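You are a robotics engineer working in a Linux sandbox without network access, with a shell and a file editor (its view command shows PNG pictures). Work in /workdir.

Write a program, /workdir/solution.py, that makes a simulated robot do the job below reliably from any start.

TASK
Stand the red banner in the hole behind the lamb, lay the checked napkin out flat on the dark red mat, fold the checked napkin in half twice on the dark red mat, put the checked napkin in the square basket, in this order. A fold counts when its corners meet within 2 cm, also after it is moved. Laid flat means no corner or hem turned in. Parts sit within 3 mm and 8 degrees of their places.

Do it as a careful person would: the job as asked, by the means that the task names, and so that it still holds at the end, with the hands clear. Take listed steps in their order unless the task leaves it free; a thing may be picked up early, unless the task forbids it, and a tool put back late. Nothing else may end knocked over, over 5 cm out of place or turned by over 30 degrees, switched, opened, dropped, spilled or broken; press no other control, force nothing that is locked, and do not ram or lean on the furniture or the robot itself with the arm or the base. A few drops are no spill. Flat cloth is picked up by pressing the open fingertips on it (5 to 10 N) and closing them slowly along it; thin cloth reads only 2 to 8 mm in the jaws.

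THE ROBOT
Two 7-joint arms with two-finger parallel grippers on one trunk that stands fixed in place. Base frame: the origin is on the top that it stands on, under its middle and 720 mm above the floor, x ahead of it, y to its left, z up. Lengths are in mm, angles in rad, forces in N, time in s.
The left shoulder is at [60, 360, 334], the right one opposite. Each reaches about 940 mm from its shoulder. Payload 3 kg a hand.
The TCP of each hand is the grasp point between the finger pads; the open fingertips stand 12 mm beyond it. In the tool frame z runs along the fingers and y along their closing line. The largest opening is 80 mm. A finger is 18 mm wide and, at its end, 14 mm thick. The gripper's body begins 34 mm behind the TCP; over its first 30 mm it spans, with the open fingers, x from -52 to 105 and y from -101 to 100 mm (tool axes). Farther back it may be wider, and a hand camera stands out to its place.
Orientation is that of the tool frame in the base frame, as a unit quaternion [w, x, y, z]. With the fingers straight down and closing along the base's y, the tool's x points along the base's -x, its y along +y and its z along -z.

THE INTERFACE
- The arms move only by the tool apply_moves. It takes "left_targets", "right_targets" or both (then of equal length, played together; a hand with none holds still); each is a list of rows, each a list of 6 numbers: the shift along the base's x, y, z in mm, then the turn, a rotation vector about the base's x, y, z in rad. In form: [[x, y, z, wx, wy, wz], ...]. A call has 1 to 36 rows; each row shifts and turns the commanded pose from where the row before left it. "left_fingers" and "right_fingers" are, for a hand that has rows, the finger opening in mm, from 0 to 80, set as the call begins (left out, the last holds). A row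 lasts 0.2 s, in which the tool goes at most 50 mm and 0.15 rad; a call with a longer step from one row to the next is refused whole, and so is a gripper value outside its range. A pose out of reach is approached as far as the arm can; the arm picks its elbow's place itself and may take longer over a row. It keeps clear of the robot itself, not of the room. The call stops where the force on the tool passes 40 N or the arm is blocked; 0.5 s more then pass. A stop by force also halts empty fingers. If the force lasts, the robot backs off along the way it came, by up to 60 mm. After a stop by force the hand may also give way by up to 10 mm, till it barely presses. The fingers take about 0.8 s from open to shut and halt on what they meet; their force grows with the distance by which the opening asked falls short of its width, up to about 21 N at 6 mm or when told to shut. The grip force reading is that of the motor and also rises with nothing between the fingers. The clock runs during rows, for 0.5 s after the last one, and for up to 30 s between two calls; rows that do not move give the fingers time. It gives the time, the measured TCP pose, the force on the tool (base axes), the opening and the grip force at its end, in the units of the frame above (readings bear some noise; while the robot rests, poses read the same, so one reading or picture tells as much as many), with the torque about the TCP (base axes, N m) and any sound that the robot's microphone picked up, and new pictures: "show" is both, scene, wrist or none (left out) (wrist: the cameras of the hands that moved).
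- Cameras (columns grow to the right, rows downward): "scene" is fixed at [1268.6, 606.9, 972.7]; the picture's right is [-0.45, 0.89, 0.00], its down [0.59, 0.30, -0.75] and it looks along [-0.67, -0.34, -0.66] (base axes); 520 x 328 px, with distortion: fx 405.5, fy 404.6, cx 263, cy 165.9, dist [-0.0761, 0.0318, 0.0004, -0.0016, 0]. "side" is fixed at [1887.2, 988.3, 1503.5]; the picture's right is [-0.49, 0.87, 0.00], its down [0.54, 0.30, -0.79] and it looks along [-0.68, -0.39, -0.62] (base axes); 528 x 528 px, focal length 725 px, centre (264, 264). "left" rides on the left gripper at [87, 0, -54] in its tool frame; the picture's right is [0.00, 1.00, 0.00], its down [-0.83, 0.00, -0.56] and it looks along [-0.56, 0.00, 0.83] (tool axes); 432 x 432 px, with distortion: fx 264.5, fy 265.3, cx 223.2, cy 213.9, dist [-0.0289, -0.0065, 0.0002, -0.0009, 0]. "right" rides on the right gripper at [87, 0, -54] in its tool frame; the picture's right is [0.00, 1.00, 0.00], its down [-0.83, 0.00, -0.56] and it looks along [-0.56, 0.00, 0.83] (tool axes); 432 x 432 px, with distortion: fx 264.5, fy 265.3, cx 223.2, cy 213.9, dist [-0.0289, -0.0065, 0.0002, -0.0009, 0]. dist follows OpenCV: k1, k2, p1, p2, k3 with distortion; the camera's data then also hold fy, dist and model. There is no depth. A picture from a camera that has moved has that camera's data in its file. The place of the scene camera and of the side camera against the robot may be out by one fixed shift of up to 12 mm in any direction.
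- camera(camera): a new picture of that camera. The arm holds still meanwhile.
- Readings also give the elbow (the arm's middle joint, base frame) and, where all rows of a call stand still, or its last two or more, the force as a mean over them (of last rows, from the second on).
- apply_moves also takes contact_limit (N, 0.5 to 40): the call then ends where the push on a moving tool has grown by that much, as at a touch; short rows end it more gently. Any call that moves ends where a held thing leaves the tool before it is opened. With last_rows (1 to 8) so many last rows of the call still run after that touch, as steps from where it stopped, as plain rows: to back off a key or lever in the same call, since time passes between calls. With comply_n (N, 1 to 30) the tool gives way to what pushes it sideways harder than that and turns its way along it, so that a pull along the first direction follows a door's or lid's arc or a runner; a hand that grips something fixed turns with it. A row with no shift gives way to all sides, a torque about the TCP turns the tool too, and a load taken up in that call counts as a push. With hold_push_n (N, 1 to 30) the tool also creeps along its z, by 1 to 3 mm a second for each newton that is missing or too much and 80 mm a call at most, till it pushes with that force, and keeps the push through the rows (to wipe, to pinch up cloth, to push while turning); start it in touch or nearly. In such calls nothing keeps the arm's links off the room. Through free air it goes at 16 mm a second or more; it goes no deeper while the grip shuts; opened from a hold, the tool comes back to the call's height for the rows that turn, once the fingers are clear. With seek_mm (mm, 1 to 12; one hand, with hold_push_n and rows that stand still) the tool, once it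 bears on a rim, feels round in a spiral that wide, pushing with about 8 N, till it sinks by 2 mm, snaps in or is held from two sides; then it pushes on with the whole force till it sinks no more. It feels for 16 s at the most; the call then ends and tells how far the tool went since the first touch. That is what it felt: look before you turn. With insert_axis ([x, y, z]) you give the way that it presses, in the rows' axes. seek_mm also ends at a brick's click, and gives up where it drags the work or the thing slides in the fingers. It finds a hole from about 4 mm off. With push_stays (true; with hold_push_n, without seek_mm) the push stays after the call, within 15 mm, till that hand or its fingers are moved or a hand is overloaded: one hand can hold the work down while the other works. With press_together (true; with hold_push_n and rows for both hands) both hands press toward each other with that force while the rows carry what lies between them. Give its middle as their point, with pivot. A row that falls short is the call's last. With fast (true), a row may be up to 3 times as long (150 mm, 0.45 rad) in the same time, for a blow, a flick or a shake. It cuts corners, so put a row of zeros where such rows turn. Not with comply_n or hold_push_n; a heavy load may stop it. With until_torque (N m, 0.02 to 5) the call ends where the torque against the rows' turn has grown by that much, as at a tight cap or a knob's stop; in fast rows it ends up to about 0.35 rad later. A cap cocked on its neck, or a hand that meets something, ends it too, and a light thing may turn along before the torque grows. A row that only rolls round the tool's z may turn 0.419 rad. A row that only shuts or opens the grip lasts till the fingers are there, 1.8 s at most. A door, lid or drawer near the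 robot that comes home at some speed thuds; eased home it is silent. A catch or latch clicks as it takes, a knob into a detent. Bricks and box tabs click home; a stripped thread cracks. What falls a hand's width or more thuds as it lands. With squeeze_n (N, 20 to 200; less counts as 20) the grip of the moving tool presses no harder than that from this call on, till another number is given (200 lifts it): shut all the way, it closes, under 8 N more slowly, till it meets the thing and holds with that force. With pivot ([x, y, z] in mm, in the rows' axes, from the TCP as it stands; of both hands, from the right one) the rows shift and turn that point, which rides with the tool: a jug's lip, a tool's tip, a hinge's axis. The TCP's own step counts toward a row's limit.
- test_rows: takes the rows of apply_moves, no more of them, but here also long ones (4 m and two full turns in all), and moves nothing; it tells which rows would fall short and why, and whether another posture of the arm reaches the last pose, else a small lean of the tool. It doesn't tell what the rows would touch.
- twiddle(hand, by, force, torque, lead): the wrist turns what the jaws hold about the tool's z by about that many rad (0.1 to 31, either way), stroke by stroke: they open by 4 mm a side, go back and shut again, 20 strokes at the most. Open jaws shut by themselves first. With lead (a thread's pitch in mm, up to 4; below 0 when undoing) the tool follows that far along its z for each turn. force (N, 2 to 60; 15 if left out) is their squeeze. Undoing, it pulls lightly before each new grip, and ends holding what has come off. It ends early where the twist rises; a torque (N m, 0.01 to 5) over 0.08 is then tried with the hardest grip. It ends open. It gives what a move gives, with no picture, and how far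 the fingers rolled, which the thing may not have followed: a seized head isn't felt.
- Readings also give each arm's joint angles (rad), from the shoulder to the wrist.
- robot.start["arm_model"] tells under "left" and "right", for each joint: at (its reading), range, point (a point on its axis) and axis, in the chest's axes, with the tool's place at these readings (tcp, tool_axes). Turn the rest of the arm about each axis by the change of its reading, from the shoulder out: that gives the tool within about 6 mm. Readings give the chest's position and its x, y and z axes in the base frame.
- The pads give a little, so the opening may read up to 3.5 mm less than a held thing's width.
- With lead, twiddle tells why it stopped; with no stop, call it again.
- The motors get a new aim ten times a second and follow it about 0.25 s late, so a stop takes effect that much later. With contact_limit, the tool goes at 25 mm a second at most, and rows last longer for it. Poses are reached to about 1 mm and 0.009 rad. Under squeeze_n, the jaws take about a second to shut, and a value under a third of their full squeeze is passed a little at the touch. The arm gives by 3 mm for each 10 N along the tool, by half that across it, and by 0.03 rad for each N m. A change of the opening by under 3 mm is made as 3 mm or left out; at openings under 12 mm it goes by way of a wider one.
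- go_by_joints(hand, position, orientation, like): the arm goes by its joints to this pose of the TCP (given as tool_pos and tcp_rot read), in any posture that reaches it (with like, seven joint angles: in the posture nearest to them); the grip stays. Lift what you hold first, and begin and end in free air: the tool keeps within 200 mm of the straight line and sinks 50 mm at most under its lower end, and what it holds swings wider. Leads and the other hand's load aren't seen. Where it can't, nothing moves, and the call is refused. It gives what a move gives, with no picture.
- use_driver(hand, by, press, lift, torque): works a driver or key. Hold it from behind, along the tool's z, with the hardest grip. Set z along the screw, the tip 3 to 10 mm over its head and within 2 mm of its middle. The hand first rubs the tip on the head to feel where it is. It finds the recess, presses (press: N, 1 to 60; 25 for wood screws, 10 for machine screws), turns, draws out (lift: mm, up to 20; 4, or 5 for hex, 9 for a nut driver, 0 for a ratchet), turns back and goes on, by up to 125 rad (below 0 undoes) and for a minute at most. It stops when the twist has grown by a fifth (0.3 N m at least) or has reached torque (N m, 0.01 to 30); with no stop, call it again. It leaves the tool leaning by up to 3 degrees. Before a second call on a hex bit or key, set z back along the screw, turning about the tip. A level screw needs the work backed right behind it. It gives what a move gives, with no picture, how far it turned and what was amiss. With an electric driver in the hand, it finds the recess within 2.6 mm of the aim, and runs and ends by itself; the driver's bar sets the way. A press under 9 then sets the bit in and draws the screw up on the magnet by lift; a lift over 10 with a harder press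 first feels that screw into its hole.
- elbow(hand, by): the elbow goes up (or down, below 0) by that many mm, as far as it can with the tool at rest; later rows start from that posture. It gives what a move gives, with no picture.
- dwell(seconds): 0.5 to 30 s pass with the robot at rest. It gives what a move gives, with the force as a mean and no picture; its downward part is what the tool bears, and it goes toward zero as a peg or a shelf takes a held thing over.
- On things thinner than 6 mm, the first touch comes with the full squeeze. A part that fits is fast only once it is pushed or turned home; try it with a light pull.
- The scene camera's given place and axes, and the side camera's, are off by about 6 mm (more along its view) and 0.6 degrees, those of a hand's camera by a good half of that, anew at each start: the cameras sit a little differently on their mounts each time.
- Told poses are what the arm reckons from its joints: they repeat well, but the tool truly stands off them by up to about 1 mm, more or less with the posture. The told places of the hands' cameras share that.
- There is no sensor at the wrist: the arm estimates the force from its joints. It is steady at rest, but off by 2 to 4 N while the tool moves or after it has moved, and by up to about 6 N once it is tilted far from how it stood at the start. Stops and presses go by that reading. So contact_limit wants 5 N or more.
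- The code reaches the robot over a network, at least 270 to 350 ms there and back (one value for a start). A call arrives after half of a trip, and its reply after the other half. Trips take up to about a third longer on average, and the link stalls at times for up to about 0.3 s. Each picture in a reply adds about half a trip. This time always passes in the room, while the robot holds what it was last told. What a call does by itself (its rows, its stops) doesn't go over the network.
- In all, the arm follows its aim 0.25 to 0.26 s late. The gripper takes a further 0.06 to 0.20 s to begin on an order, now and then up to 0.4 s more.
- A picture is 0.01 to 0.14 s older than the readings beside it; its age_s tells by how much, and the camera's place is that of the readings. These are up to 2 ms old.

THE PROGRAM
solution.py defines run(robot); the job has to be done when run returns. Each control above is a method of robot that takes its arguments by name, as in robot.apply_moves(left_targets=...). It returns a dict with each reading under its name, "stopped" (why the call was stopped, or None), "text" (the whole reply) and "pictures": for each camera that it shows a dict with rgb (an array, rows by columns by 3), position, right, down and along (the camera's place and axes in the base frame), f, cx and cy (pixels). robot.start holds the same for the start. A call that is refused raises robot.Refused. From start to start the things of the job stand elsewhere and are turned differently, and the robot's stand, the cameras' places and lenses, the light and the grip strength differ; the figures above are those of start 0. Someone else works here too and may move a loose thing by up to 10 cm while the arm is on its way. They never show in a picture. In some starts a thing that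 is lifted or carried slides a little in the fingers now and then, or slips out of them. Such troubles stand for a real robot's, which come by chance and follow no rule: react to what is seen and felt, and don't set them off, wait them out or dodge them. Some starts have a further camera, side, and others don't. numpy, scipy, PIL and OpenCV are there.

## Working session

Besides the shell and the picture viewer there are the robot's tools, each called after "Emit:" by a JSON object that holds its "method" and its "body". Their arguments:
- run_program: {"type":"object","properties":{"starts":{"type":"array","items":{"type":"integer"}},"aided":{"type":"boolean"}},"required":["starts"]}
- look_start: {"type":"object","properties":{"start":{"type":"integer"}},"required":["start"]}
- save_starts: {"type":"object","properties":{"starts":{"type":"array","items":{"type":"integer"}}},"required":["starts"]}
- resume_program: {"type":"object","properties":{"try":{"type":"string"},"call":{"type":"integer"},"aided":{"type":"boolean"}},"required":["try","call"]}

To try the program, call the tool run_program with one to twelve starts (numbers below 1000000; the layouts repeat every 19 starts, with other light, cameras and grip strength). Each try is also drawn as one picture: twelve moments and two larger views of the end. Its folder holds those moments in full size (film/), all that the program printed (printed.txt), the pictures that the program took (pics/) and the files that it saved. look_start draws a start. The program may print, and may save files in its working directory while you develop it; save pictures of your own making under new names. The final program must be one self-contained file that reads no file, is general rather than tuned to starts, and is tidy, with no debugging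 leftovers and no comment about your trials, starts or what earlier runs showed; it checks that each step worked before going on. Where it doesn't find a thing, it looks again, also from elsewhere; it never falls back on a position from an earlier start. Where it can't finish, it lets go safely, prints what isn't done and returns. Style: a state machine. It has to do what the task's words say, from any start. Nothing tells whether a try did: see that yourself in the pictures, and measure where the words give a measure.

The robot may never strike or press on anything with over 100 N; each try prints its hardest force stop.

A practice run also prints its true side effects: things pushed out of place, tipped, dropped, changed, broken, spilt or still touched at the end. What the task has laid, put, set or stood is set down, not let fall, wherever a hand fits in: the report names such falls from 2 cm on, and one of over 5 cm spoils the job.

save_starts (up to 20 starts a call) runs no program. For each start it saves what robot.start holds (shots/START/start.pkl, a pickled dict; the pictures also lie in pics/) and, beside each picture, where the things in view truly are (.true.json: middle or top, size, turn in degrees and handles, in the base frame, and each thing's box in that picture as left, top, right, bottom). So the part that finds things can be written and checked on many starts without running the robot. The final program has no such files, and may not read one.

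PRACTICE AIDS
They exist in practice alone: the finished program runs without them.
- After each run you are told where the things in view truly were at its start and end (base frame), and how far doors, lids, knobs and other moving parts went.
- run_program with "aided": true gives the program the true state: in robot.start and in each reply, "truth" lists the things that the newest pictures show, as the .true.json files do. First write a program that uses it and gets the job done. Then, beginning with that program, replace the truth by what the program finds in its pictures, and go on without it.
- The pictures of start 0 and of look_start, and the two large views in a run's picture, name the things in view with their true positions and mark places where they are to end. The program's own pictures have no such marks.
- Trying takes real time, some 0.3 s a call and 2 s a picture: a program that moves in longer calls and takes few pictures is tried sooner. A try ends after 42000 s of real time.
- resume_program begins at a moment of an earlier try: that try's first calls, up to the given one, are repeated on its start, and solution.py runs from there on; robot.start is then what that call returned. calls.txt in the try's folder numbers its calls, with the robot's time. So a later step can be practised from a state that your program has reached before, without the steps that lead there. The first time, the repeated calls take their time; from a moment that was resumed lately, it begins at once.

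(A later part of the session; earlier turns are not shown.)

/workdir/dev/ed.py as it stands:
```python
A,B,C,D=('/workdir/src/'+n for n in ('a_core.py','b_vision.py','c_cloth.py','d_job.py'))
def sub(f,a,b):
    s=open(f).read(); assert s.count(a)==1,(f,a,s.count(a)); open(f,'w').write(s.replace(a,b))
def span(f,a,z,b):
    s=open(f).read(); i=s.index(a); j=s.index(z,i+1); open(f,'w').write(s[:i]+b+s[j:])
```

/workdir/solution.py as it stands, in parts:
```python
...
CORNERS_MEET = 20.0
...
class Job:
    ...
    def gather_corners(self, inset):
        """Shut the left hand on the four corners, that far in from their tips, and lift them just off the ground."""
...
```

```bash
cd /workdir; sed -n '331,$p' src/d_job.py
```

```text
        """Pinch up a ridge between two grips and lift it a little; over a short ridge the wrists lean apart."""
        grips = deal(grips)
        across = grips[RIGHT][0] - grips[LEFT][0]
        pitch = np.interp(norm(across), (120, 215, 280), (-23, -16, 0))
        self.pinch({hand: (place, tool(nearest_turn(bearing(closing) + 90, bearing(across) + turn, 180), pitch))
                    for turn, (hand, (place, closing)) in zip((0, 180), grips.items())}, opening)
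        self.arms.rise(BOTH, 34, step=8)
        self.check_holding(BOTH)
        return Ridge(self.arms, norm(across), bearing(across), pitch)

    def ground(self, place):
        """The height of what the napkin lies on at a place."""
        if self.basket and self.basket.holds(place):
            return BASKET_FLOOR + MAT_TOP * self.mat.holds(self.basket.centre)
        return MAT_TOP * self.mat.holds(place, 20)

    def gather(self, hand, place, inward, pitch, opening):
        """Shut the fingers on a corner from both sides, just clear of the ground, which takes all its layers."""
        level = self.ground(place)
        clearance = 0.8 if level > MAT_TOP else 0.3 if can_press(hand, place) else 0.5
        for attempt in range(3):
            pose = place + 5 * attempt * heading(inward), tool(inward, pitch)
            self.pinch({hand: pose}, min(opening + 8 * attempt, 80), level, 0.4 * attempt - clearance)
            if self.arms.opening(hand) > 1.45:
                break

    def fetch_napkin(self):
        """Draw the napkin over the mat by one corner, which opens the hems that trail."""
        arms, napkin = self.arms, self.napkin
        corner = napkin.corner_toward(heading(-45))
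        place = corner.point + 38 * corner.ahead + 20 * corner.behind
        level = self.ground(place) + CLOTH
        self.pinch({LEFT: (place, tool(nearest_turn(bearing(corner.ahead) - 90, -30, 180)))}, 50, level)
        arms.rise([LEFT], 50, step=10)
        self.check_holding([LEFT])
        y = self.mat.centre[1]
        arms.follow({LEFT: [((670, y + 260, 100), None), ((520, y + 20, 75), tool(-30)),
                            ((370, y - 90, 45), tool(-50)), ((380, y - 83, 22), None)]}, step=25)
        arms.set_fingers([LEFT], 30)
        self.napkin, self.trailing = (np.array([480, y + 50]), 450), 0
        return self.inspect_napkin

    def fingers_fit(self, corner):
        """Whether the open left hand can stand over a corner, clear of the basket's rim and the banner."""
        place = corner.point + 30 * corner.inward
        tips = [place + a * corner.inward + b * left_of(corner.inward) for a in (-12, 12) for b in (-54, 0, 54)]
        on_rim = self.basket and any(self.basket.holds(t, 6) for t in tips) and not self.basket.holds(tips, -10)
        return not on_rim and MIN_REACH + 20 < reach(LEFT, place) < MAX_REACH and norm(place - self.hole[:2]) > 150

    def shake_out_napkin(self):
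        """Let the napkin hang from one corner and lay it out lengthwise, which shows the opposite corner."""
        arms, napkin = self.arms, self.napkin
        corners = list(filter(self.fingers_fit, napkin.corners()))
        corners = corners or list(filter(self.fingers_fit, map(napkin.corner_toward, heading(np.arange(8) * 45).T)))
        if not corners:
            raise Setback('no corner of the napkin can be reached')
        corner = min(corners, key=lambda c: c.inward @ heading(self.trailing) - 2 * can_press(LEFT, c.point))
        self.trailing += 100
        place = corner.point + 34 * corner.inward
        yaw = nearest_turn(bearing(corner.inward), easy_yaw(LEFT, place), 180)
        if can_press(LEFT, place):
            self.pinch({LEFT: (place, tool(yaw))}, 40, self.ground(place) + CLOTH)
        else:
            self.gather(LEFT, corner.point + 26 * corner.inward, yaw, 0, 80)
        arms.rise([LEFT], 50, step=10)
        self.check_holding([LEFT])
        y = max(-230, self.mat.centre[1] - 170)
        arms.follow({LEFT: [(at(place, 430), None), ((620, max(place[1], y + 280), 430), tool(-60)),
                            ((660, y + 580, 430), None), (None, None)]}, step=25)
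        self.check_holding([LEFT])
        path = (660, 540, 380), (620, 300, 110), (570, 150, 45), (520, 0, 45), (523, 8, 24)
        arms.follow({LEFT: [((x, y + ahead, z), None) for x, ahead, z in path]}, step=25)
        arms.set_fingers([LEFT], 50)
        self.napkin, self.trailing = (np.array([560, y + 170]), 450), 80
        return self.inspect_napkin

    def open_napkin(self):
        """Hang the napkin from two opposite corners and lay it down as a triangle, which shows two hems."""
        ridge = self.pinch_ridge(self.napkin.diagonal(), 44)
        place = self.work_place()
        ridge.turn = -90
        self.lay_doubled(ridge, place - (70, 20), 0, 212)
        self.napkin, self.trailing = (place + (50, -20), 470), 180
        return self.inspect_napkin

    def spread_napkin(self):
        """Hang the napkin from the two corners of one hem and draw it out over the mat."""
        arms, hem = self.arms, self.napkin.best_hem(self.trailing)
        ridge = self.pinch_ridge(hem.corner_grips(), 47)
        ridge.turn, facing = (-90, 0) if nearest_turn(hem.facing - ridge.turn, 0) > 0 else (0, -90)
        place = self.work_place()
        ridge.lead(place, facing, [(-30, 200), (-170, 310), (-170, 310)], step=25)
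        self.check_holding(BOTH)
        descent = (-170, 270), (-125, 225), (45, 75), (108, 36), (98, 25), (100, 20), (100, 16), (112, 16)
        ridge.lead(place, facing, descent, step=[20, 20, 20, 20, 4, 2, 0.8, 4])
        arms.move_jaws({h: at(38 * heading(facing), 0) for h in BOTH}, 66)
        arms.rise(BOTH, TRAVEL_Z, step=25)
        self.napkin, self.trailing = (place, 425), facing + 180
        return self.inspect_napkin

    def smooth_napkin(self):
        """Set a fingertip on each corner of the hem that was laid last, and draw the cloth taut."""
        facing = self.trailing + 180
        hem, slack = self.napkin.side(facing), self.napkin.slack(facing)
        outward = heading(self.napkin.box.facing(facing))
        strokes = [self.mat.nearest(corner.point + (length + 10) * outward + apart * hem.along, -10) - corner.point
                   for corner, length, apart in zip((hem.first, hem.second), slack, (-6, 6))]
        grips = deal([(*grip, stroke) for grip, stroke in zip(hem.corner_grips(-12), strokes)])
        across = bearing(grips[RIGHT][0] - grips[LEFT][0])
        self.press({hand: (grips[hand][0], tool(across + turn)) for hand, turn in zip(BOTH, (0, 180))}, 30)
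        self.arms.shift({hand: at(grips[hand][2], 0) for hand in BOTH}, step=2)
        self.arms.rise(BOTH, TRAVEL_Z, step=25)
        return self.inspect_napkin

    def stroke_corner(self):
        """Brush a corner that stands up or is turned in outward with the shut fingers."""
        corner = self.napkin.bluntest_corner()
        path = (60, 50), (60, 26), (55, 20), (12, 20), (12, 18.5), (12, 18.5), (12, 60)
        stroke = [at(corner.ideal + inset * corner.inward, z) for inset, z in path]
        hand = LEFT if reach(LEFT, corner.ideal) < MAX_REACH - 30 else RIGHT
        if hand == RIGHT:
            self.arms.travel(LEFT, REST[LEFT], tool())
        self.arms.travel(hand, stroke[0], tool(easy_yaw(hand, corner.ideal)), fingers=0)
        self.arms.follow({hand: [(point, None) for point in stroke]}, step=4)
        return self.inspect_napkin

    def lay_doubled(self, ridge, start, facing, drop=150.0):
        """Lift a ridge till both halves hang free, and lay them down together from start on."""
        self.arms.rise(BOTH, drop + 20, step=18)
        ridge.swing(start, drop + 20, nearest_turn(facing + 90, -45, 180), step=20)
        self.check_holding(BOTH)
        descent = drop * np.array([(0.07, 1.03), (0.47, 0.88), (0.8, 0.67), (1.1, 0.39)])
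        ridge.lead(start, facing, [*descent, (drop + 45, 30), (drop + 65, 24), (drop + 75, 22)], step=[14] * 6 + [4])
        self.arms.move_jaws({h: at(10 * heading(facing), 0) for h in BOTH}, 28)
        self.arms.rise(BOTH, TRAVEL_Z, step=25)

    def fold_once(self):
        """Lift the napkin by the middles of two opposite hems and lay it down doubled."""
        ridge = self.pinch_ridge(self.napkin.halving_grips(), 44)
        place = self.work_place()
        self.lay_doubled(ridge, place + (0, 145), -90)
        self.napkin, self.trailing = (place, 410), 90
        return self.inspect_napkin

    def fold_again(self):
        """Lift the strip by the middles of its long sides and lay it down doubled."""
        hems = self.napkin.side(90)
        grip, _ = hems.middle_grip(4, 1)
        opposite = grip + 124 * left_of(hems.along) + 3 * hems.along
        ridge = self.pinch_ridge([(grip, hems.along), (opposite, hems.along)], 46)
        start = self.mat.nearest(RUNWAY_START, -45)
        self.lay_doubled(ridge, start, RUNWAY)
        self.napkin, self.trailing = (start + 160 * heading(RUNWAY), 220), RUNWAY + 135
        return self.inspect_napkin

    def look_at_corners(self):
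        """The outline of the four stacked corners from close by, and the bearing along which they point."""
        course = self.napkin.box.facing(RUNWAY) + 135
        place = self.napkin.corner_toward(heading(course)).point
        view = self.look_from(at(place, 150), course + 180, 20)
        close = find_napkin(view, [self.mat, self.basket], self.ground(place) + 2 * CLOTH, 120, 0.5)
        if close is None or norm(close.nose(course, 10)[0] - place) > 35:
            raise Setback("the napkin's corners are not where they were")
        return close, course

    def gather_corners(self, inset):
        """Shut the left hand on the four corners, that far in from their tips, and lift them just off the ground."""
        close, course = self.look_at_corners()
        middle, width = close.nose(course, inset + FINGER_WIDTH / 2)
        half = np.clip(width + 12, 30 + 2 * inset, 78) / 2
        pads = [middle + FINGER_WIDTH / 2 * heading(course) + half * heading(course + turn) for turn in (90, -90)]
        if self.basket and self.basket.holds(middle):
            pads = [self.basket.nearest(pad, -26) for pad in pads]
        place, across = np.mean(pads, 0), pads[0] - pads[1]
        self.gather(LEFT, place, bearing(across) + 90, 5, norm(across))
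        self.arms.shift({LEFT: 4 * UP}, step=2)
        return place

    def release_corners(self):
        self.arms.set_fingers([LEFT], 28)
        self.arms.rise([LEFT], 55, step=15)

    def nip_corners(self):
        """Push the four corners onto one another; once that has been done, only their very tips."""
        self.gather_corners(4 if self.history[-2] == 'check_corners' else 9)
        self.release_corners()
        return self.check_corners

    def check_corners(self):
        """See whether the four corners meet, on the mat or in the basket."""
        self.rest_right_arm()
        if self.locate_napkin().is_packet():
            close, course = self.look_at_corners()
            self.gap = float(close.corner_gap(course))
            if self.gap > CORNERS_MEET / 2 and self.history[-6:].count('nip_corners') < 3:
                return self.nip_corners
        return self.inspect_basket

    # ---- the basket

    def locate_basket(self):
        self.rest_right_arm()
        self.basket = self.search('the basket', find_basket, self.basket and self.basket.centre - (40, 0))
        self.home = self.home or self.basket
        self.notice_block()
        return self.basket

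    def basket_is_away(self):
        return self.home is not None and norm(self.basket.centre - self.home.centre) > 25

    def berth(self):
        """The place for the basket just beyond the napkin's crease, and the bearing that leads into it."""
        facing = self.napkin.box.facing(RUNWAY)
        return self.napkin.box.centre + (NAPKIN_SIDE / 4 + 32 + BASKET_SIDE / 2) * heading(facing), facing

    def inspect_basket(self):
        """See how the basket stands to the folded napkin."""
        basket, napkin = self.locate_basket(), self.locate_napkin()
        if basket.holds(napkin.outline) or not napkin.is_packet():
            return self.check_basket
        goal, facing = self.berth()
        ready = norm(basket.centre - goal) < 25 and abs(basket.facing(facing) - facing) < 12
        return self.lay_in_basket if ready or basket.holds(napkin.box.centre, 70) else self.bring_basket

    def carry_basket(self, goal, facing):
        """Carry the basket by its far wall, just over the table and round the banner's block; facing is that wall's."""
        arms, start, home = self.arms, self.basket.centre, self.home

        def pose(centre, facing, level):
            grip = centre + (BASKET_SIDE - BASKET_WALL) / 2 * heading(facing)
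            return at(grip, level + BASKET_RIM - 9), tool(facing - 90)

        stages = [(start, self.basket.facing(-22))]
        lane = max(self.block[0] + 170, 600)
        ends = np.clip([start[1], goal[1]], self.block[1] - 120, self.block[1] + 160)
        if np.ptp(ends) > 30:
            stages += [(np.array([lane, y]), home.yaw) for y in ends]
        stages += [(goal + 20 * (goal[1] < ends[1] < ends[0] - 30), facing), (goal, facing)]
        levels = [MAT_TOP * self.mat.holds(centre, 20) for centre in (start, goal)]
        arms.travel(LEFT, *pose(*stages[0], levels[0] + 45), fingers=24)
        arms.go(LEFT, *pose(*stages[0], levels[0]), step=6)
        arms.set_fingers([LEFT], 0)
        if not 3 < arms.opening(LEFT) < 12:
            raise Setback("the fingers did not close on the basket's wall")
        try:
            arms.follow({LEFT: [pose(*stage, 36) for stage in stages]}, step=[4] + [18] * (len(stages) - 1))
            arms.lower_until_touch([LEFT], 35.5 - levels[1], force=14)
        finally:
            facing = bearing(arms.rotation(LEFT)[:, 1])
            centre = arms.position(LEFT)[:2] - BASKET_SIDE / 2 * heading(facing)
            self.basket = Box(centre + BASKET_SIDE / np.sqrt(2) * heading(facing + np.arange(45, 360, 90)).T)
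        arms.set_fingers([LEFT], 20)
        arms.rise([LEFT], 80, step=15)

    def bring_basket(self):
        """Both hands cannot reach the basket where it stands, so bring it to the napkin."""
        goal, facing = self.berth()
        self.carry_basket(goal, facing - 90)
        return self.inspect_basket

    def take_open_edge(self):
        """Gather both ends of the edge opposite the crease and lift the napkin by it."""
        arms, facing = self.arms, self.napkin.box.facing(RUNWAY)
        right = self.napkin.corner_toward(heading(facing - 135)).point + 14 * heading(facing + 45)
        left = self.gather_corners(9.5)
        arms.go(LEFT, at(left, self.ground(left) + 20), tool(facing - 75, -23))
        self.check_holding([LEFT])
        arms.travel(RIGHT, at(right + 40 * heading(facing - 90), 90), tool(facing + 45, -12))
        self.gather(RIGHT, right, facing + 45, -12, 56)
        arms.shift({RIGHT: 4 * UP})
        ridge = Ridge(arms, norm(right - left) - 5, bearing(right - left), -20, splay=25)
        ridge.lead((left + right) / 2, facing, [(0, 26), (0, 34)], step=5)
        self.check_holding(BOTH)
        ridge.lead((left + right) / 2, facing, [(20, 90), (80, 160), (140, 205)], step=12)
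        self.check_holding(BOTH)
        return ridge

    def lay_in_basket(self):
        """Hanging from its open edge the napkin keeps its corners together; lay it in that way, crease first."""
        arms, basket = self.arms, self.basket
        ridge = self.take_open_edge()
        facing = basket.facing(ridge.turn + 90)
        ridge.turn = facing - 90
        floor = self.ground(basket.centre)
        descent = (75, 205), (80, 175), (80, 175), (70, 155), (20, 125), (-32, 85), (-57, 45), (-62, floor + 18)
        ridge.lead(basket.centre, facing, descent, step=[12, 12, 12, 8, 8, 8, 8, 3])
        arms.set_fingers([RIGHT], 24)
        arms.rise([RIGHT], 100)
        arms.shift({RIGHT: at(80 * heading(ridge.turn), 50)})
        arms.go(LEFT, at(arms.aim[LEFT][0], floor + 16), tool(facing - 45, 5))
        self.release_corners()
        self.napkin = (basket.centre, BASKET_SIDE)
        return self.check_corners

    def return_basket(self):
        """Put the basket back where it stood."""
        self.carry_basket(self.home.centre, self.home.yaw)
        return self.check_basket

    def check_basket(self):
        """See that the basket is back in its place with the folded napkin in it."""
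        basket = self.locate_basket()
        if self.basket_is_away():
            return self.return_basket
        self.napkin = (basket.centre, BASKET_SIDE)
        napkin = self.locate_napkin()
        if napkin.is_packet() and basket.holds(napkin.outline, 10):
            self.steps_done = 5
            return None
        return None if self.given_up else self.inspect_napkin


def run(robot):
    Job(robot).run()
```

```bash
cd /workdir; cp -r src tmp/src_179; cat > dev/e47.py <<'EOF'
from ed import *
sub(D, "if self.gap > CORNERS_MEET / 2 and self.history[-6:].count('nip_corners') < 3:", "if self.gap > 0.65 * CORNERS_MEET and self.history[-4:].count('nip_corners') < 2:")
sub(D, "self.gather_corners(4 if self.history[-2] == 'check_corners' else 9)", "self.gather_corners(5 if self.history[-2] == 'check_corners' else 9)")
EOF
cd dev; PYTHONPATH=. python3 e47.py; cd ..; cat src/[a-z]_*.py > solution.py
cat > dev/unused.py <<'EOF'
import ast,re,sys
s=open('/workdir/solution.py').read()
t=ast.parse(s)
names=set()
for n in ast.walk(t):
    if isinstance(n,(ast.FunctionDef,ast.ClassDef)): names.add(n.name)
    if isinstance(n,ast.alias): names.add((n.asname or n.name))
    if isinstance(n,ast.Attribute) and isinstance(n.ctx,ast.Store): names.add(n.attr)
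for n in t.body:
    if isinstance(n,ast.Assign):
        for x in ast.walk(n.targets[0]):
            if isinstance(x,ast.Name): names.add(x.id)
for n in sorted(names):
    c=len(re.findall(r'\b'+re.escape(n)+r'\b',s))
    if c<2: print('unused',n)
for f in ast.walk(t):
    if isinstance(f,ast.FunctionDef):
        st={x.id for x in ast.walk(f) if isinstance(x,ast.Name) and isinstance(x.ctx,ast.Store)}|{a.arg for a in f.args.args}
        ld={x.id for x in ast.walk(f) if isinstance(x,ast.Name) and isinstance(x.ctx,ast.Load)}
        for u in st-ld-{'_','self'}: print('unused local',f.name,u)
print([i+1 for i,l in enumerate(s.splitlines()) if len(l)>120])
EOF
python3 dev/unused.py; python3 -m pyflakes solution.py 2>&1 | head; python3 -c "import solution"; ls; cat dev/tr.py | head -40
```

```text
[]
python3.13: No module named pyflakes
__pycache__
dev
mk.sh
pics
runs
shots
solution.py
src
start0
tmp
# tr.py FIRST [LAST]: corner offsets before and after the transfer
import glob,re,sys,numpy as np,collections
np.set_printoptions(precision=1,suppress=True,linewidth=200)
pat=r'nap Q(\d+) c1=(\S+) top(\d+) rel3,2,1 (\S+)'
G=collections.defaultdict(list)
for d in sorted(glob.glob('/workdir/runs/*_start*')):
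    n=int(d.split('/')[-1][:3])
    if n<int(sys.argv[1]) or n in(171,175): continue
    try: L=open(d+'/log.txt').read()
    except: continue
    i=L.find('== take_open_edge'); m=re.search(r'w2[678]\.\d j\S+ \n',L[i+L[i:].find('|'):][::1]) if i>0 else None
    if not m: continue
    j=i+L[i:].find('|'); b=re.findall(pat,L[:j]); a=re.findall(pat,L[j+m.end():])
    if not a or not b: continue
    P=re.search('PARS (.*)',L); f=lambda x:np.array(eval(x[3].replace(')(','),('))).ravel()
    G[(n,P and P[1])].append((int(a[0][0]),int(a[0][2]),f(a[0]),f(b[-1]),int(b[-1][0])))
for k,v in G.items():
    print(k,'Q',sorted(x[0] for x in v),'mean %.1f before %.1f top %.0f'%tuple(np.mean([(x[0],x[4],x[1]) for x in v],0)),'\n    after',np.median([x[2] for x in v],0),'change',np.median([x[2]-x[3] for x in v],0))
```

Emit:
{"method": "run_program", "body": {"starts": [374,375,376,377,378,379,380,381,382,383,384,385]}}

```text
start 374: the program ran to its end; ended at 565 s after 180 calls; force stops 0; side effects: none; picture: runs/180_start374/film.png
truly, at the start (base frame, mm): plaster lamb middle [285.0, 226.0, 40.0], turned -171.0 degrees; easter banner middle [445.0, 206.0, 73.0], turned -69.0 degrees; checked napkin middle [599.0, 322.0, 11.0], its own corners [[504.0, 440.0, 1.0], [507.0, 224.0, 1.0], [690.0, 192.0, 1.0], [683.0, 427.0, 1.0]], 48% lying open; dark red mat top [447.0, -157.0, 4.0], turned -90.0 degrees; square basket top [361.0, 413.0, 5.0], turned -90.0 degrees; square basket middle [361.0, 413.0, 15.0], turned -90.0 degrees; white egg middle [546.0, 742.0, 71.0], turned 0.0 degrees; banner block middle [435.0, 232.0, 12.0], turned -69.0 degrees; dark red mat middle [447.0, -157.0, 2.0], turned -90.0 degrees; dye bowl middle [290.0, 750.0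, 80.0], turned 0.0 degrees; boiled egg tray middle [520.0, 820.0, 50.0], turned 90.0 degrees
truly, at the end (base frame, mm): plaster lamb middle [286.0, 226.0, 40.0], turned -171.0 degrees; easter banner middle [355.0, 221.0, 71.0], turned -25.0 degrees; checked napkin middle [350.0, 404.0, 16.0], its own corners [[284.0, 348.0, 6.0], [289.0, 327.0, 18.0], [299.0, 333.0, 7.0], [290.0, 337.0, 6.0]], 24% lying open; dark red mat top [447.0, -157.0, 4.0], turned -90.0 degrees; square basket top [361.0, 411.0, 5.0], turned -90.0 degrees; small t-shirt middle [369.0, -584.0, 52.0], its own corners (two of the hem, then the upper outer ends) [[479.0, -559.0, 55.0], [476.0, -634.0, 49.0], [397.0, -651.0, 51.0], [400.0, -521.0, 52.0]], the middle of its top edge [480.0, -582.0, 51.0], 29% lying open; folded t-shirt middle [376.0, -582.0, 31.0], turned -89.0 degrees; banner block middle [435.0, 231.0, 12.0], turned -68.0 degrees; folded t-shirt middle [387.0, -589.0, 10.0], turned -91.0 degrees; square basket middle [361.0, 411.0, 15.0], turned -90.0 degrees; dark red mat middle [447.0, -157.0, 2.0], turned -90.0 degrees
bring_basket: stopped in row 23 (left hand): the held thing left the tool
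bring_basket: stopped in row 16 (left hand): the held thing left the tool
The job is done.

start 375: the program ran to its end; ended at 437 s after 139 calls; force stops 0; side effects: none; picture: runs/180_start375/film.png
truly, at the start (base frame, mm): plaster lamb middle [251.0, 217.0, 40.0], turned -159.0 degrees; easter banner middle [406.0, 202.0, 73.0], turned -100.0 degrees; checked napkin middle [599.0, 322.0, 11.0], its own corners [[504.0, 440.0, 1.0], [507.0, 224.0, 1.0], [690.0, 192.0, 1.0], [683.0, 427.0, 1.0]], 48% lying open; dark red mat top [420.0, -154.0, 4.0], turned -91.0 degrees; square basket top [361.0, 413.0, 5.0], turned -90.0 degrees; square basket middle [361.0, 413.0, 15.0], turned -90.0 degrees; white egg middle [546.0, 742.0, 71.0], turned 0.0 degrees; dye bowl middle [290.0, 750.0, 80.0], turned 0.0 degrees; white egg middle [494.0, 794.0, 71.0], turned 0.0 degrees; dark red mat middle [420.0, -154.0, 2.0], turned -91.0 degrees; boiled egg tray middle [520.0, 820.0, 50.0], turned 90.0 degrees; banner block middle [411.0, 229.0, 12.0], turned -100.0 degrees; white egg middle [546.0, 846.0, 71.0], turned 0.0 degrees
truly, at the end (base frame, mm): plaster lamb middle [251.0, 217.0, 40.0], turned -159.0 degrees; easter banner middle [315.0, 217.0, 71.0], turned -34.0 degrees; checked napkin middle [354.0, 405.0, 13.0], its own corners [[287.0, 346.0, 7.0], [292.0, 333.0, 8.0], [295.0, 340.0, 7.0], [286.0, 344.0, 6.0]], 25% lying open; dark red mat top [420.0, -154.0, 4.0], turned -91.0 degrees; square basket top [360.0, 414.0, 5.0], turned -90.0 degrees; small t-shirt middle [369.0, -584.0, 52.0], its own corners (two of the hem, then the upper outer ends) [[479.0, -559.0, 55.0], [476.0, -634.0, 49.0], [397.0, -651.0, 51.0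], [400.0, -521.0, 52.0]], the middle of its top edge [480.0, -582.0, 51.0], 29% lying open; folded t-shirt middle [376.0, -582.0, 31.0], turned -89.0 degrees; banner block middle [410.0, 229.0, 12.0], turned -100.0 degrees; folded t-shirt middle [387.0, -589.0, 10.0], turned -91.0 degrees; square basket middle [360.0, 414.0, 15.0], turned -90.0 degrees
The job is done.

start 376: the program ran to its end; ended at 453 s after 137 calls; force stops 0; side effects: none; picture: runs/180_start376/film.png
truly, at the start (base frame, mm): plaster lamb middle [286.0, 211.0, 40.0], turned -159.0 degrees; easter banner middle [460.0, 209.0, 73.0], turned -105.0 degrees; checked napkin middle [599.0, 322.0, 11.0], its own corners [[504.0, 440.0, 1.0], [507.0, 224.0, 1.0], [690.0, 192.0, 1.0], [683.0, 427.0, 1.0]], 48% lying open; dark red mat top [432.0, -155.0, 4.0], turned -90.0 degrees; square basket top [361.0, 413.0, 5.0], turned -90.0 degrees; square basket middle [361.0, 413.0, 15.0], turned -90.0 degrees; banner block middle [467.0, 235.0, 12.0], turned -105.0 degrees; white egg middle [546.0, 742.0, 71.0], turned 0.0 degrees; dark red mat middle [432.0, -155.0, 2.0], turned -90.0 degrees; dye bowl middle [290.0, 750.0, 80.0], turned 0.0 degrees; white egg middle [494.0, 794.0, 71.0], turned 0.0 degrees
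truly, at the end (base frame, mm): plaster lamb middle [286.0, 211.0, 40.0], turned -159.0 degrees; easter banner middle [351.0, 214.0, 71.0], turned -28.0 degrees; checked napkin middle [357.0, 407.0, 12.0], its own corners [[288.0, 343.0, 13.0], [288.0, 335.0, 12.0], [287.0, 335.0, 8.0], [295.0, 343.0, 6.0]], 25% lying open; dark red mat top [432.0, -155.0, 4.0], turned -90.0 degrees; square basket top [360.0, 412.0, 5.0], turned -90.0 degrees; small t-shirt middle [369.0, -584.0, 52.0], its own corners (two of the hem, then the upper outer ends) [[479.0, -559.0, 55.0], [476.0, -634.0, 49.0], [397.0, -651.0, 51.0], [400.0, -521.0, 52.0]], the middle of its top edge [480.0, -582.0, 51.0], 29% lying open; banner block middle [465.0, 236.0, 12.0], turned -104.0 degrees; folded t-shirt middle [376.0, -582.0, 31.0], turned -89.0 degrees; square basket middle [360.0, 412.0, 15.0], turned -90.0 degrees; dark red mat middle [432.0, -155.0, 2.0], turned -90.0 degrees
The job is done.

start 377: the program ran to its end; ended at 456 s after 139 calls; force stops 0; side effects: none; picture: runs/180_start377/film.png
truly, at the start (base frame, mm): plaster lamb middle [229.0, 228.0, 40.0], turned -163.0 degrees; easter banner middle [341.0, 224.0, 73.0], turned -95.0 degrees; checked napkin middle [599.0, 322.0, 11.0], its own corners [[504.0, 440.0, 1.0], [507.0, 224.0, 1.0], [690.0, 192.0, 1.0], [683.0, 427.0, 1.0]], 48% lying open; dark red mat top [404.0, -149.0, 4.0], turned -91.0 degrees; square basket top [361.0, 413.0, 5.0], turned -90.0 degrees; square basket middle [361.0, 413.0, 15.0], turned -90.0 degrees; dark red mat middle [404.0, -149.0, 2.0], turned -91.0 degrees; white egg middle [546.0, 742.0, 71.0], turned 0.0 degrees; banner block middle [343.0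, 251.0, 12.0], turned -95.0 degrees; white egg middle [494.0, 794.0, 71.0], turned 0.0 degrees; dye bowl middle [290.0, 750.0, 80.0], turned 0.0 degrees
truly, at the end (base frame, mm): plaster lamb middle [229.0, 228.0, 40.0], turned -163.0 degrees; easter banner middle [294.0, 225.0, 71.0], turned -37.0 degrees; checked napkin middle [353.0, 406.0, 18.0], its own corners [[297.0, 343.0, 6.0], [297.0, 336.0, 11.0], [296.0, 339.0, 8.0], [296.0, 342.0, 6.0]], 23% lying open; dark red mat top [404.0, -149.0, 4.0], turned -91.0 degrees; square basket top [362.0, 410.0, 5.0], turned -90.0 degrees; small t-shirt middle [369.0, -584.0, 52.0], its own corners (two of the hem, then the upper outer ends) [[479.0, -559.0, 55.0], [476.0, -634.0, 49.0], [397.0, -651.0, 51.0], [400.0, -521.0, 52.0]], the middle of its top edge [480.0, -582.0, 51.0], 29% lying open; folded t-shirt middle [376.0, -582.0, 31.0], turned -89.0 degrees; folded t-shirt middle [387.0, -589.0, 10.0], turned -91.0 degrees; banner block middle [342.0, 252.0, 12.0], turned -94.0 degrees; square basket middle [362.0, 410.0, 15.0], turned -90.0 degrees
The job is done.

start 378: the program ran to its end; ended at 458 s after 146 calls; force stops 0; side effects: none; picture: runs/180_start378/film.png
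truly, at the start (base frame, mm): plaster lamb middle [267.0, 217.0, 40.0], turned -179.0 degrees; easter banner middle [392.0, 206.0, 73.0], turned -73.0 degrees; checked napkin middle [599.0, 322.0, 11.0], its own corners [[504.0, 440.0, 1.0], [507.0, 224.0, 1.0], [690.0, 192.0, 1.0], [683.0, 427.0, 1.0]], 48% lying open; dark red mat top [424.0, -152.0, 4.0], turned -92.0 degrees; square basket top [361.0, 413.0, 5.0], turned -90.0 degrees; square basket middle [361.0, 413.0, 15.0], turned -90.0 degrees; white egg middle [546.0, 742.0, 71.0], turned 0.0 degrees; dark red mat middle [424.0, -152.0, 2.0], turned -92.0 degrees; banner block middle [383.0, 232.0, 12.0], turned -73.0 degrees; dye bowl middle [290.0, 750.0, 80.0], turned 0.0 degrees; white egg middle [494.0, 794.0, 71.0], turned 0.0 degrees; boiled egg tray middle [520.0, 820.0, 50.0], turned 90.0 degrees; white egg middle [546.0, 846.0, 71.0], turned 0.0 degrees
truly, at the end (base frame, mm): plaster lamb middle [267.0, 217.0, 40.0], turned -179.0 degrees; easter banner middle [336.0, 205.0, 71.0], turned -26.0 degrees; checked napkin middle [362.0, 409.0, 13.0], its own corners [[298.0, 344.0, 13.0], [297.0, 336.0, 8.0], [301.0, 338.0, 7.0], [300.0, 340.0, 6.0]], 25% lying open; dark red mat top [424.0, -152.0, 4.0], turned -92.0 degrees; square basket top [362.0, 412.0, 5.0], turned -90.0 degrees; small t-shirt middle [369.0, -584.0, 52.0], its own corners (two of the hem, then the upper outer ends) [[479.0, -559.0, 55.0], [476.0, -634.0, 49.0], [397.0, -651.0, 51.0], [400.0, -521.0, 52.0]], the middle of its top edge [480.0, -582.0, 51.0], 29% lying open; folded t-shirt middle [376.0, -582.0, 31.0], turned -89.0 degrees; folded t-shirt middle [387.0, -589.0, 10.0], turned -91.0 degrees; banner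 block middle [384.0, 232.0, 12.0], turned -73.0 degrees; square basket middle [362.0, 412.0, 15.0], turned -90.0 degrees
return_basket: stopped in row 15 (left hand): the held thing left the tool
The job is done.

start 379: the program ran to its end; ended at 446 s after 139 calls; force stops 0; side effects: none; picture: runs/180_start379/film.png
truly, at the start (base frame, mm): plaster lamb middle [271.0, 226.0, 40.0], turned 153.0 degrees; easter banner middle [408.0, 218.0, 73.0], turned -81.0 degrees; checked napkin middle [599.0, 322.0, 11.0], its own corners [[504.0, 440.0, 1.0], [507.0, 224.0, 1.0], [690.0, 192.0, 1.0], [683.0, 427.0, 1.0]], 48% lying open; dark red mat top [406.0, -148.0, 4.0], turned -91.0 degrees; square basket top [361.0, 413.0, 5.0], turned -90.0 degrees; square basket middle [361.0, 413.0, 15.0], turned -90.0 degrees; banner block middle [404.0, 245.0, 12.0], turned -81.0 degrees; dye bowl middle [290.0, 750.0, 80.0], turned 0.0 degrees; white egg middle [546.0, 742.0, 71.0], turned 0.0 degrees; white egg middle [494.0, 794.0, 71.0], turned 0.0 degrees; dark red mat middle [406.0, -148.0, 2.0], turned -91.0 degrees
truly, at the end (base frame, mm): plaster lamb middle [270.0, 226.0, 40.0], turned 153.0 degrees; easter banner middle [333.0, 191.0, 71.0], turned -33.0 degrees; checked napkin middle [356.0, 400.0, 14.0], its own corners [[287.0, 340.0, 15.0], [294.0, 329.0, 11.0], [295.0, 333.0, 6.0], [295.0, 339.0, 6.0]], 23% lying open; dark red mat top [406.0, -148.0, 4.0], turned -91.0 degrees; square basket top [361.0, 412.0, 5.0], turned -90.0 degrees; small t-shirt middle [369.0, -584.0, 52.0], its own corners (two of the hem, then the upper outer ends) [[479.0, -559.0, 55.0], [476.0, -634.0, 49.0], [397.0, -651.0, 51.0],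 [400.0, -521.0, 52.0]], the middle of its top edge [480.0, -582.0, 51.0], 29% lying open; folded t-shirt middle [376.0, -582.0, 31.0], turned -89.0 degrees; banner block middle [404.0, 245.0, 12.0], turned -81.0 degrees; folded t-shirt middle [387.0, -589.0, 10.0], turned -91.0 degrees; square basket middle [361.0, 412.0, 15.0], turned -90.0 degrees
The job is done.

start 380: the program ran to its end; ended at 474 s after 150 calls; force stops 0; side effects: none; picture: runs/180_start380/film.png
truly, at the start (base frame, mm): plaster lamb middle [226.0, 230.0, 40.0], turned 152.0 degrees; easter banner middle [435.0, 214.0, 73.0], turned -84.0 degrees; checked napkin middle [599.0, 322.0, 11.0], its own corners [[504.0, 440.0, 1.0], [507.0, 224.0, 1.0], [690.0, 192.0, 1.0], [683.0, 427.0, 1.0]], 48% lying open; dark red mat top [447.0, -151.0, 4.0], turned -90.0 degrees; square basket top [361.0, 413.0, 5.0], turned -90.0 degrees; square basket middle [361.0, 413.0, 15.0], turned -90.0 degrees; banner block middle [432.0, 241.0, 12.0], turned -84.0 degrees; dark red mat middle [447.0, -151.0, 2.0], turned -90.0 degrees; dye bowl middle [290.0, 750.0, 80.0], turned 0.0 degrees
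truly, at the end (base frame, mm): plaster lamb middle [226.0, 231.0, 40.0], turned 152.0 degrees; easter banner middle [288.0, 195.0, 71.0], turned -33.0 degrees; checked napkin middle [360.0, 399.0, 13.0], its own corners [[293.0, 340.0, 6.0], [295.0, 333.0, 10.0], [297.0, 337.0, 11.0], [293.0, 338.0, 9.0]], 24% lying open; dark red mat top [447.0, -151.0, 4.0], turned -90.0 degrees; square basket top [362.0, 413.0, 5.0], turned -90.0 degrees; small t-shirt middle [369.0, -584.0, 52.0], its own corners (two of the hem, then the upper outer ends) [[479.0, -559.0, 55.0], [476.0, -634.0, 49.0], [397.0, -651.0, 51.0], [400.0, -521.0, 52.0]], the middle of its top edge [480.0, -582.0, 51.0], 29% lying open; folded t-shirt middle [376.0, -582.0, 31.0], turned -89.0 degrees; banner block middle [432.0, 241.0, 12.0], turned -84.0 degrees; folded t-shirt middle [387.0, -589.0, 10.0], turned -91.0 degrees; square basket middle [362.0, 413.0, 15.0], turned -90.0 degrees; dark red mat middle [447.0, -151.0, 2.0], turned -90.0 degrees
The job is done.

start 381: the program ran to its end; ended at 509 s after 161 calls; force stops 0; side effects: none; picture: runs/180_start381/film.png
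truly, at the start (base frame, mm): plaster lamb middle [292.0, 217.0, 40.0], turned 162.0 degrees; easter banner middle [437.0, 200.0, 73.0], turned -83.0 degrees; checked napkin middle [599.0, 322.0, 11.0], its own corners [[504.0, 440.0, 1.0], [507.0, 224.0, 1.0], [690.0, 192.0, 1.0], [683.0, 427.0, 1.0]], 48% lying open; dark red mat top [414.0, -150.0, 4.0], turned -90.0 degrees; square basket top [361.0, 413.0, 5.0], turned -90.0 degrees; square basket middle [361.0, 413.0, 15.0], turned -90.0 degrees; white egg middle [546.0, 742.0, 71.0], turned 0.0 degrees; banner block middle [433.0, 227.0, 12.0], turned -83.0 degrees; dark red mat middle [414.0, -150.0, 2.0], turned -90.0 degrees; white egg middle [494.0, 794.0, 71.0], turned 0.0 degrees; dye bowl middle [290.0, 750.0, 80.0], turned 0.0 degrees; boiled egg tray middle [520.0, 820.0, 50.0], turned 90.0 degrees; white egg middle [546.0, 846.0, 71.0], turned 0.0 degrees
truly, at the end (base frame, mm): plaster lamb middle [292.0, 217.0, 40.0], turned 162.0 degrees; easter banner middle [358.0, 191.0, 71.0], turned -26.0 degrees; checked napkin middle [358.0, 405.0, 13.0], its own corners [[291.0, 342.0, 14.0], [290.0, 336.0, 12.0], [292.0, 334.0, 7.0], [297.0, 340.0, 6.0]], 24% lying open; dark red mat top [414.0, -150.0, 4.0], turned -90.0 degrees; square basket top [362.0, 409.0, 5.0], turned -90.0 degrees; small t-shirt middle [369.0, -584.0, 52.0], its own corners (two of the hem, then the upper outer ends) [[479.0, -559.0, 55.0], [476.0, -634.0, 49.0], [397.0, -651.0, 51.0], [400.0, -521.0, 52.0]], the middle of its top edge [480.0, -582.0, 51.0], 29% lying open; folded t-shirt middle [376.0, -582.0, 31.0], turned -89.0 degrees; banner block middle [433.0, 227.0, 12.0], turned -83.0 degrees; folded t-shirt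 middle [387.0, -589.0, 10.0], turned -91.0 degrees; square basket middle [362.0, 409.0, 15.0], turned -90.0 degrees
bring_basket: stopped in row 11 (left hand): the held thing left the tool
bring_basket: stopped in row 11 (left hand): the held thing left the tool
The job is done.

start 382: the program ran to its end; ended at 463 s after 148 calls; force stops 0; side effects: none; picture: runs/180_start382/film.png
truly, at the start (base frame, mm): plaster lamb middle [277.0, 204.0, 40.0], turned -178.0 degrees; easter banner middle [411.0, 214.0, 73.0], turned -78.0 degrees; checked napkin middle [599.0, 322.0, 11.0], its own corners [[504.0, 440.0, 1.0], [507.0, 224.0, 1.0], [690.0, 192.0, 1.0], [683.0, 427.0, 1.0]], 48% lying open; dark red mat top [414.0, -145.0, 4.0], turned -89.0 degrees; square basket top [361.0, 413.0, 5.0], turned -90.0 degrees; square basket middle [361.0, 413.0, 15.0], turned -90.0 degrees; banner block middle [406.0, 241.0, 12.0], turned -78.0 degrees; white egg middle [546.0, 742.0, 71.0], turned 0.0 degrees; dark red mat middle [414.0, -145.0, 2.0], turned -89.0 degrees; white egg middle [494.0, 794.0, 71.0], turned 0.0 degrees; dye bowl middle [290.0, 750.0, 80.0], turned 0.0 degrees
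truly, at the end (base frame, mm): plaster lamb middle [277.0, 204.0, 40.0], turned -177.0 degrees; easter banner middle [346.0, 193.0, 71.0], turned -28.0 degrees; checked napkin middle [358.0, 405.0, 11.0], its own corners [[286.0, 346.0, 6.0], [291.0, 335.0, 9.0], [294.0, 336.0, 6.0], [290.0, 338.0, 6.0]], 25% lying open; dark red mat top [414.0, -145.0, 4.0], turned -89.0 degrees; square basket top [361.0, 413.0, 5.0], turned -90.0 degrees; small t-shirt middle [369.0, -584.0, 52.0], its own corners (two of the hem, then the upper outer ends) [[479.0, -559.0, 55.0], [476.0, -634.0, 49.0], [397.0, -651.0, 51.0], [400.0, -521.0, 52.0]], the middle of its top edge [480.0, -582.0, 51.0], 29% lying open; folded t-shirt middle [376.0, -582.0, 31.0], turned -89.0 degrees; banner block middle [406.0, 240.0, 12.0], turned -78.0 degrees; folded t-shirt middle [387.0, -589.0, 10.0], turned -91.0 degrees; square basket middle [361.0, 413.0, 15.0], turned -90.0 degrees
return_basket: stopped in row 17 (left hand): the held thing left the tool
The job is done.

start 383: the program ran to its end; ended at 463 s after 146 calls; force stops 0; side effects: none; picture: runs/180_start383/film.png
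truly, at the start (base frame, mm): plaster lamb middle [225.0, 224.0, 40.0], turned 161.0 degrees; easter banner middle [430.0, 217.0, 73.0], turned -98.0 degrees; checked napkin middle [599.0, 322.0, 11.0], its own corners [[504.0, 440.0, 1.0], [507.0, 224.0, 1.0], [690.0, 192.0, 1.0], [683.0, 427.0, 1.0]], 48% lying open; dark red mat top [419.0, -157.0, 4.0], turned -89.0 degrees; square basket top [361.0, 413.0, 5.0], turned -90.0 degrees; square basket middle [361.0, 413.0, 15.0], turned -90.0 degrees; white egg middle [546.0, 742.0, 71.0], turned 0.0 degrees; banner block middle [433.0, 244.0, 12.0], turned -98.0 degrees; dye bowl middle [290.0, 750.0, 80.0], turned 0.0 degrees; white egg middle [494.0, 794.0, 71.0], turned 0.0 degrees; dark red mat middle [419.0, -157.0, 2.0], turned -89.0 degrees; boiled egg tray middle [520.0, 820.0, 50.0], turned 90.0 degrees
truly, at the end (base frame, mm): plaster lamb middle [225.0, 224.0, 40.0], turned 161.0 degrees; easter banner middle [291.0, 196.0, 71.0], turned -34.0 degrees; checked napkin middle [349.0, 404.0, 14.0], its own corners [[289.0, 342.0, 6.0], [288.0, 328.0, 23.0], [292.0, 334.0, 20.0], [289.0, 334.0, 16.0]], 24% lying open; dark red mat top [419.0, -157.0, 4.0], turned -89.0 degrees; square basket top [358.0, 414.0, 5.0], turned -90.0 degrees; small t-shirt middle [369.0, -584.0, 52.0], its own corners (two of the hem, then the upper outer ends) [[479.0, -559.0, 55.0], [476.0, -634.0, 49.0], [397.0, -651.0, 51.0], [400.0, -521.0, 52.0]], the middle of its top edge [480.0, -582.0, 51.0], 29% lying open; folded t-shirt middle [376.0, -582.0, 31.0], turned -89.0 degrees; banner block middle [433.0, 244.0, 12.0], turned -98.0 degrees; folded t-shirt middle [387.0, -589.0, 10.0], turned -91.0 degrees; square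 basket middle [358.0, 414.0, 15.0], turned -90.0 degrees
The job is done.

start 384: the program ran to its end; ended at 453 s after 137 calls; force stops 0; side effects: none; picture: runs/180_start384/film.png
truly, at the start (base frame, mm): plaster lamb middle [275.0, 246.0, 40.0], turned 169.0 degrees; easter banner middle [432.0, 209.0, 73.0], turned -103.0 degrees; checked napkin middle [599.0, 322.0, 11.0], its own corners [[504.0, 440.0, 1.0], [507.0, 224.0, 1.0], [690.0, 192.0, 1.0], [683.0, 427.0, 1.0]], 48% lying open; dark red mat top [438.0, -153.0, 4.0], turned -91.0 degrees; square basket top [361.0, 413.0, 5.0], turned -90.0 degrees; dark red mat middle [438.0, -153.0, 2.0], turned -91.0 degrees; square basket middle [361.0, 413.0, 15.0], turned -90.0 degrees; white egg middle [546.0, 742.0, 71.0], turned 0.0 degrees; banner block middle [438.0, 236.0, 12.0], turned -103.0 degrees; white egg middle [494.0, 794.0, 71.0], turned 0.0 degrees; dye bowl middle [290.0, 750.0, 80.0], turned 0.0 degrees
truly, at the end (base frame, mm): plaster lamb middle [275.0, 246.0, 40.0], turned 169.0 degrees; easter banner middle [344.0, 226.0, 71.0], turned -25.0 degrees; checked napkin middle [351.0, 411.0, 11.0], its own corners [[284.0, 343.0, 13.0], [286.0, 335.0, 8.0], [288.0, 340.0, 10.0], [286.0, 341.0, 10.0]], 26% lying open; dark red mat top [438.0, -153.0, 4.0], turned -91.0 degrees; square basket top [360.0, 414.0, 5.0], turned -90.0 degrees; small t-shirt middle [369.0, -584.0, 52.0], its own corners (two of the hem, then the upper outer ends) [[479.0, -559.0, 55.0], [476.0, -634.0, 49.0], [397.0, -651.0, 51.0], [400.0, -521.0, 52.0]], the middle of its top edge [480.0, -582.0, 51.0], 29% lying open; folded t-shirt middle [376.0, -582.0, 31.0], turned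 -89.0 degrees; banner block middle [438.0, 235.0, 12.0], turned -102.0 degrees; folded t-shirt middle [387.0, -589.0, 10.0], turned -91.0 degrees; square basket middle [360.0, 414.0, 15.0], turned -90.0 degrees; dark red mat middle [438.0, -153.0, 2.0], turned -91.0 degrees
The job is done.

start 385: the program ran to its end; ended at 503 s after 156 calls; force stops 0; side effects: none; picture: runs/180_start385/film.png
truly, at the start (base frame, mm): plaster lamb middle [269.0, 225.0, 40.0], turned 163.0 degrees; easter banner middle [439.0, 226.0, 73.0], turned -88.0 degrees; checked napkin middle [599.0, 322.0, 11.0], its own corners [[504.0, 440.0, 1.0], [507.0, 224.0, 1.0], [690.0, 192.0, 1.0], [683.0, 427.0, 1.0]], 48% lying open; dark red mat top [398.0, -149.0, 4.0], turned -90.0 degrees; square basket top [361.0, 413.0, 5.0], turned -90.0 degrees; square basket middle [361.0, 413.0, 15.0], turned -90.0 degrees; white egg middle [546.0, 742.0, 71.0], turned 0.0 degrees; white egg middle [494.0, 794.0, 71.0], turned 0.0 degrees; banner block middle [438.0, 254.0, 12.0], turned -88.0 degrees; dye bowl middle [290.0, 750.0, 80.0], turned 0.0 degrees; dark red mat middle [398.0, -149.0, 2.0], turned -90.0 degrees; boiled egg tray middle [520.0, 820.0, 50.0], turned 90.0 degrees; white egg middle [546.0, 846.0, 71.0], turned 0.0 degrees
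truly, at the end (base frame, mm): plaster lamb middle [268.0, 225.0, 40.0], turned 163.0 degrees; easter banner middle [333.0, 197.0, 71.0], turned -35.0 degrees; checked napkin middle [357.0, 396.0, 15.0], its own corners [[282.0, 337.0, 13.0], [295.0, 329.0, 7.0], [299.0, 332.0, 6.0], [299.0, 335.0, 6.0]], 23% lying open; dark red mat top [398.0, -149.0, 4.0], turned -90.0 degrees; square basket top [361.0, 414.0, 5.0], turned -90.0 degrees; small t-shirt middle [369.0, -584.0, 52.0], its own corners (two of the hem, then the upper outer ends) [[479.0, -559.0, 55.0], [476.0, -634.0, 49.0], [397.0, -651.0, 51.0], [400.0, -521.0, 52.0]], the middle of its top edge [480.0, -582.0, 51.0], 29% lying open; banner block middle [435.0, 252.0, 12.0], turned -84.0 degrees; folded t-shirt middle [376.0, -582.0, 31.0], turned -89.0 degrees; folded t-shirt middle [387.0, -589.0, 10.0], turned -91.0 degrees; square basket middle [361.0, 414.0, 15.0], turned -90.0 degrees
return_basket: stopped in row 9 (left hand): the held thing left the tool
return_basket: stopped in row 10 (left hand): the held thing left the tool
The job is done.
```

```bash
cd /workdir; cp solution.py tmp/final_180.py; cp -r src tmp/src_180; ls runs/180_start374 runs/180_start374/pics runs/180_start383/pics; tail -70 runs/180_start374/calls.txt | cut -c1-150
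```

```text
runs/180_start374:
calls.txt
film
film.png
pics
printed.txt
solution.py

runs/180_start374/pics:
000_left.json
000_left.png
000_right.json
000_right.png
000_scene.json
000_scene.png
000_side.json
000_side.png
002_left.json
002_left.png
004_left.json
004_left.png
005_left.json
005_left.png
007_left.json
007_left.png
008_left.json
008_left.png
010_left.json
010_left.png
011_left.json
011_left.png
013_left.json
013_left.png
014_left.json
014_left.png
018_left.json
018_left.png
026_left.json
026_left.png
028_left.json
028_left.png
029_left.json
029_left.png
031_left.json
031_left.png
044_left.json
044_left.png
045_left.json
045_left.png
047_left.json
047_left.png
069_left.json
069_left.png
088_left.json
088_left.png
105_left.json
105_left.png
107_left.json
107_left.png
115_left.json
115_left.png
116_left.json
116_left.png
117_left.json
117_left.png
125_left.json
125_left.png
126_left.json
126_left.png
127_left.json
127_left.png
128_left.json
128_left.png
139_left.json
139_left.png
140_left.json
140_left.png
141_left.json
141_left.png
149_left.json
149_left.png
150_left.json
150_left.png
151_left.json
151_left.png
152_left.json
152_left.png
162_left.json
162_left.png
164_left.json
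164_left.png
165_left.json
165_left.png
166_left.json
166_left.png
175_left.json
175_left.png
177_left.json
177_left.png
178_left.json
178_left.png
203_left.json
203_left.png
204_left.json
204_left.png
205_left.json
205_left.png
206_left.json
206_left.png
210_left.json
210_left.png
220_left.json
220_left.png
221_left.json
221_left.png

runs/180_start383/pics:
000_left.json
000_left.png
000_right.json
000_right.png
000_scene.json
000_scene.png
000_side.json
000_side.png
002_left.json
002_left.png
004_left.json
004_left.png
005_left.json
005_left.png
007_left.json
007_left.png
008_left.json
008_left.png
010_left.json
010_left.png
011_left.json
011_left.png
013_left.json
013_left.png
014_left.json
014_left.png
018_left.json
018_left.png
026_left.json
026_left.png
028_left.json
028_left.png
029_left.json
029_left.png
031_left.json
031_left.png
044_left.json
044_left.png
045_left.json
045_left.png
047_left.json
047_left.png
069_left.json
069_left.png
088_left.json
088_left.png
105_left.json
105_left.png
106_left.json
106_left.png
114_left.json
114_left.png
116_left.json
116_left.png
117_left.json
117_left.png
118_left.json
118_left.png
129_left.json
129_left.png
130_left.json
130_left.png
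132_left.json
132_left.png
158_left.json
158_left.png
159_left.json
159_left.png
160_left.json
160_left.png
168_left.json
168_left.png
169_left.json
169_left.png
170_left.json
170_left.png
171_left.json
171_left.png
172_left.json
172_left.png
183_left.json
183_left.png
184_left.json
184_left.png
111 348.5 s apply_moves
112 349.7 s apply_moves
113 351.0 s apply_moves
114 352.4 s apply_moves
115 355.3 s apply_moves
116 358.2 s apply_moves
117 363.1 s apply_moves
118 367.5 s apply_moves
119 372.6 s apply_moves
120 375.1 s apply_moves
121 376.5 s apply_moves
122 380.4 s apply_moves
123 382.1 s apply_moves
124 383.3 s apply_moves
125 385.0 s apply_moves
126 386.7 s apply_moves
127 390.7 s apply_moves
128 393.4 s apply_moves
129 398.1 s apply_moves
130 402.3 s apply_moves
131 407.6 s apply_moves
132 410.1 s apply_moves
133 411.8 s apply_moves
134 419.6 s apply_moves
135 426.5 s apply_moves
136 427.8 s apply_moves
137 429.7 s apply_moves
138 435.1 s apply_moves
139 438.2 s apply_moves
140 441.0 s apply_moves
141 443.1 s apply_moves
142 445.8 s apply_moves
143 452.6 s apply_moves
144 453.9 s apply_moves
145 456.0 s apply_moves
146 460.4 s apply_moves
147 462.1 s apply_moves
148 464.7 s apply_moves
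149 467.4 s apply_moves
150 468.5 s apply_moves
151 470.3 s apply_moves
152 475.2 s apply_moves
153 483.2 s apply_moves
154 488.1 s apply_moves
155 489.5 s apply_moves
156 491.0 s apply_moves
157 492.6 s apply_moves
158 494.4 s apply_moves
159 495.9 s apply_moves
160 497.3 s apply_moves
161 502.2 s apply_moves
162 504.5 s go_by_joints
163 507.4 s apply_moves
164 510.1 s apply_moves
165 513.4 s apply_moves
166 516.3 s apply_moves
167 518.0 s apply_moves
168 520.8 s go_by_joints
169 523.5 s apply_moves
170 529.8 s apply_moves
171 532.2 s apply_moves
172 533.7 s apply_moves
173 541.7 s apply_moves
174 545.0 s apply_moves
175 551.9 s apply_moves
176 553.1 s apply_moves
177 555.0 s apply_moves
178 559.5 s apply_moves
179 562.2 s apply_moves
180 564.9 s apply_moves
```

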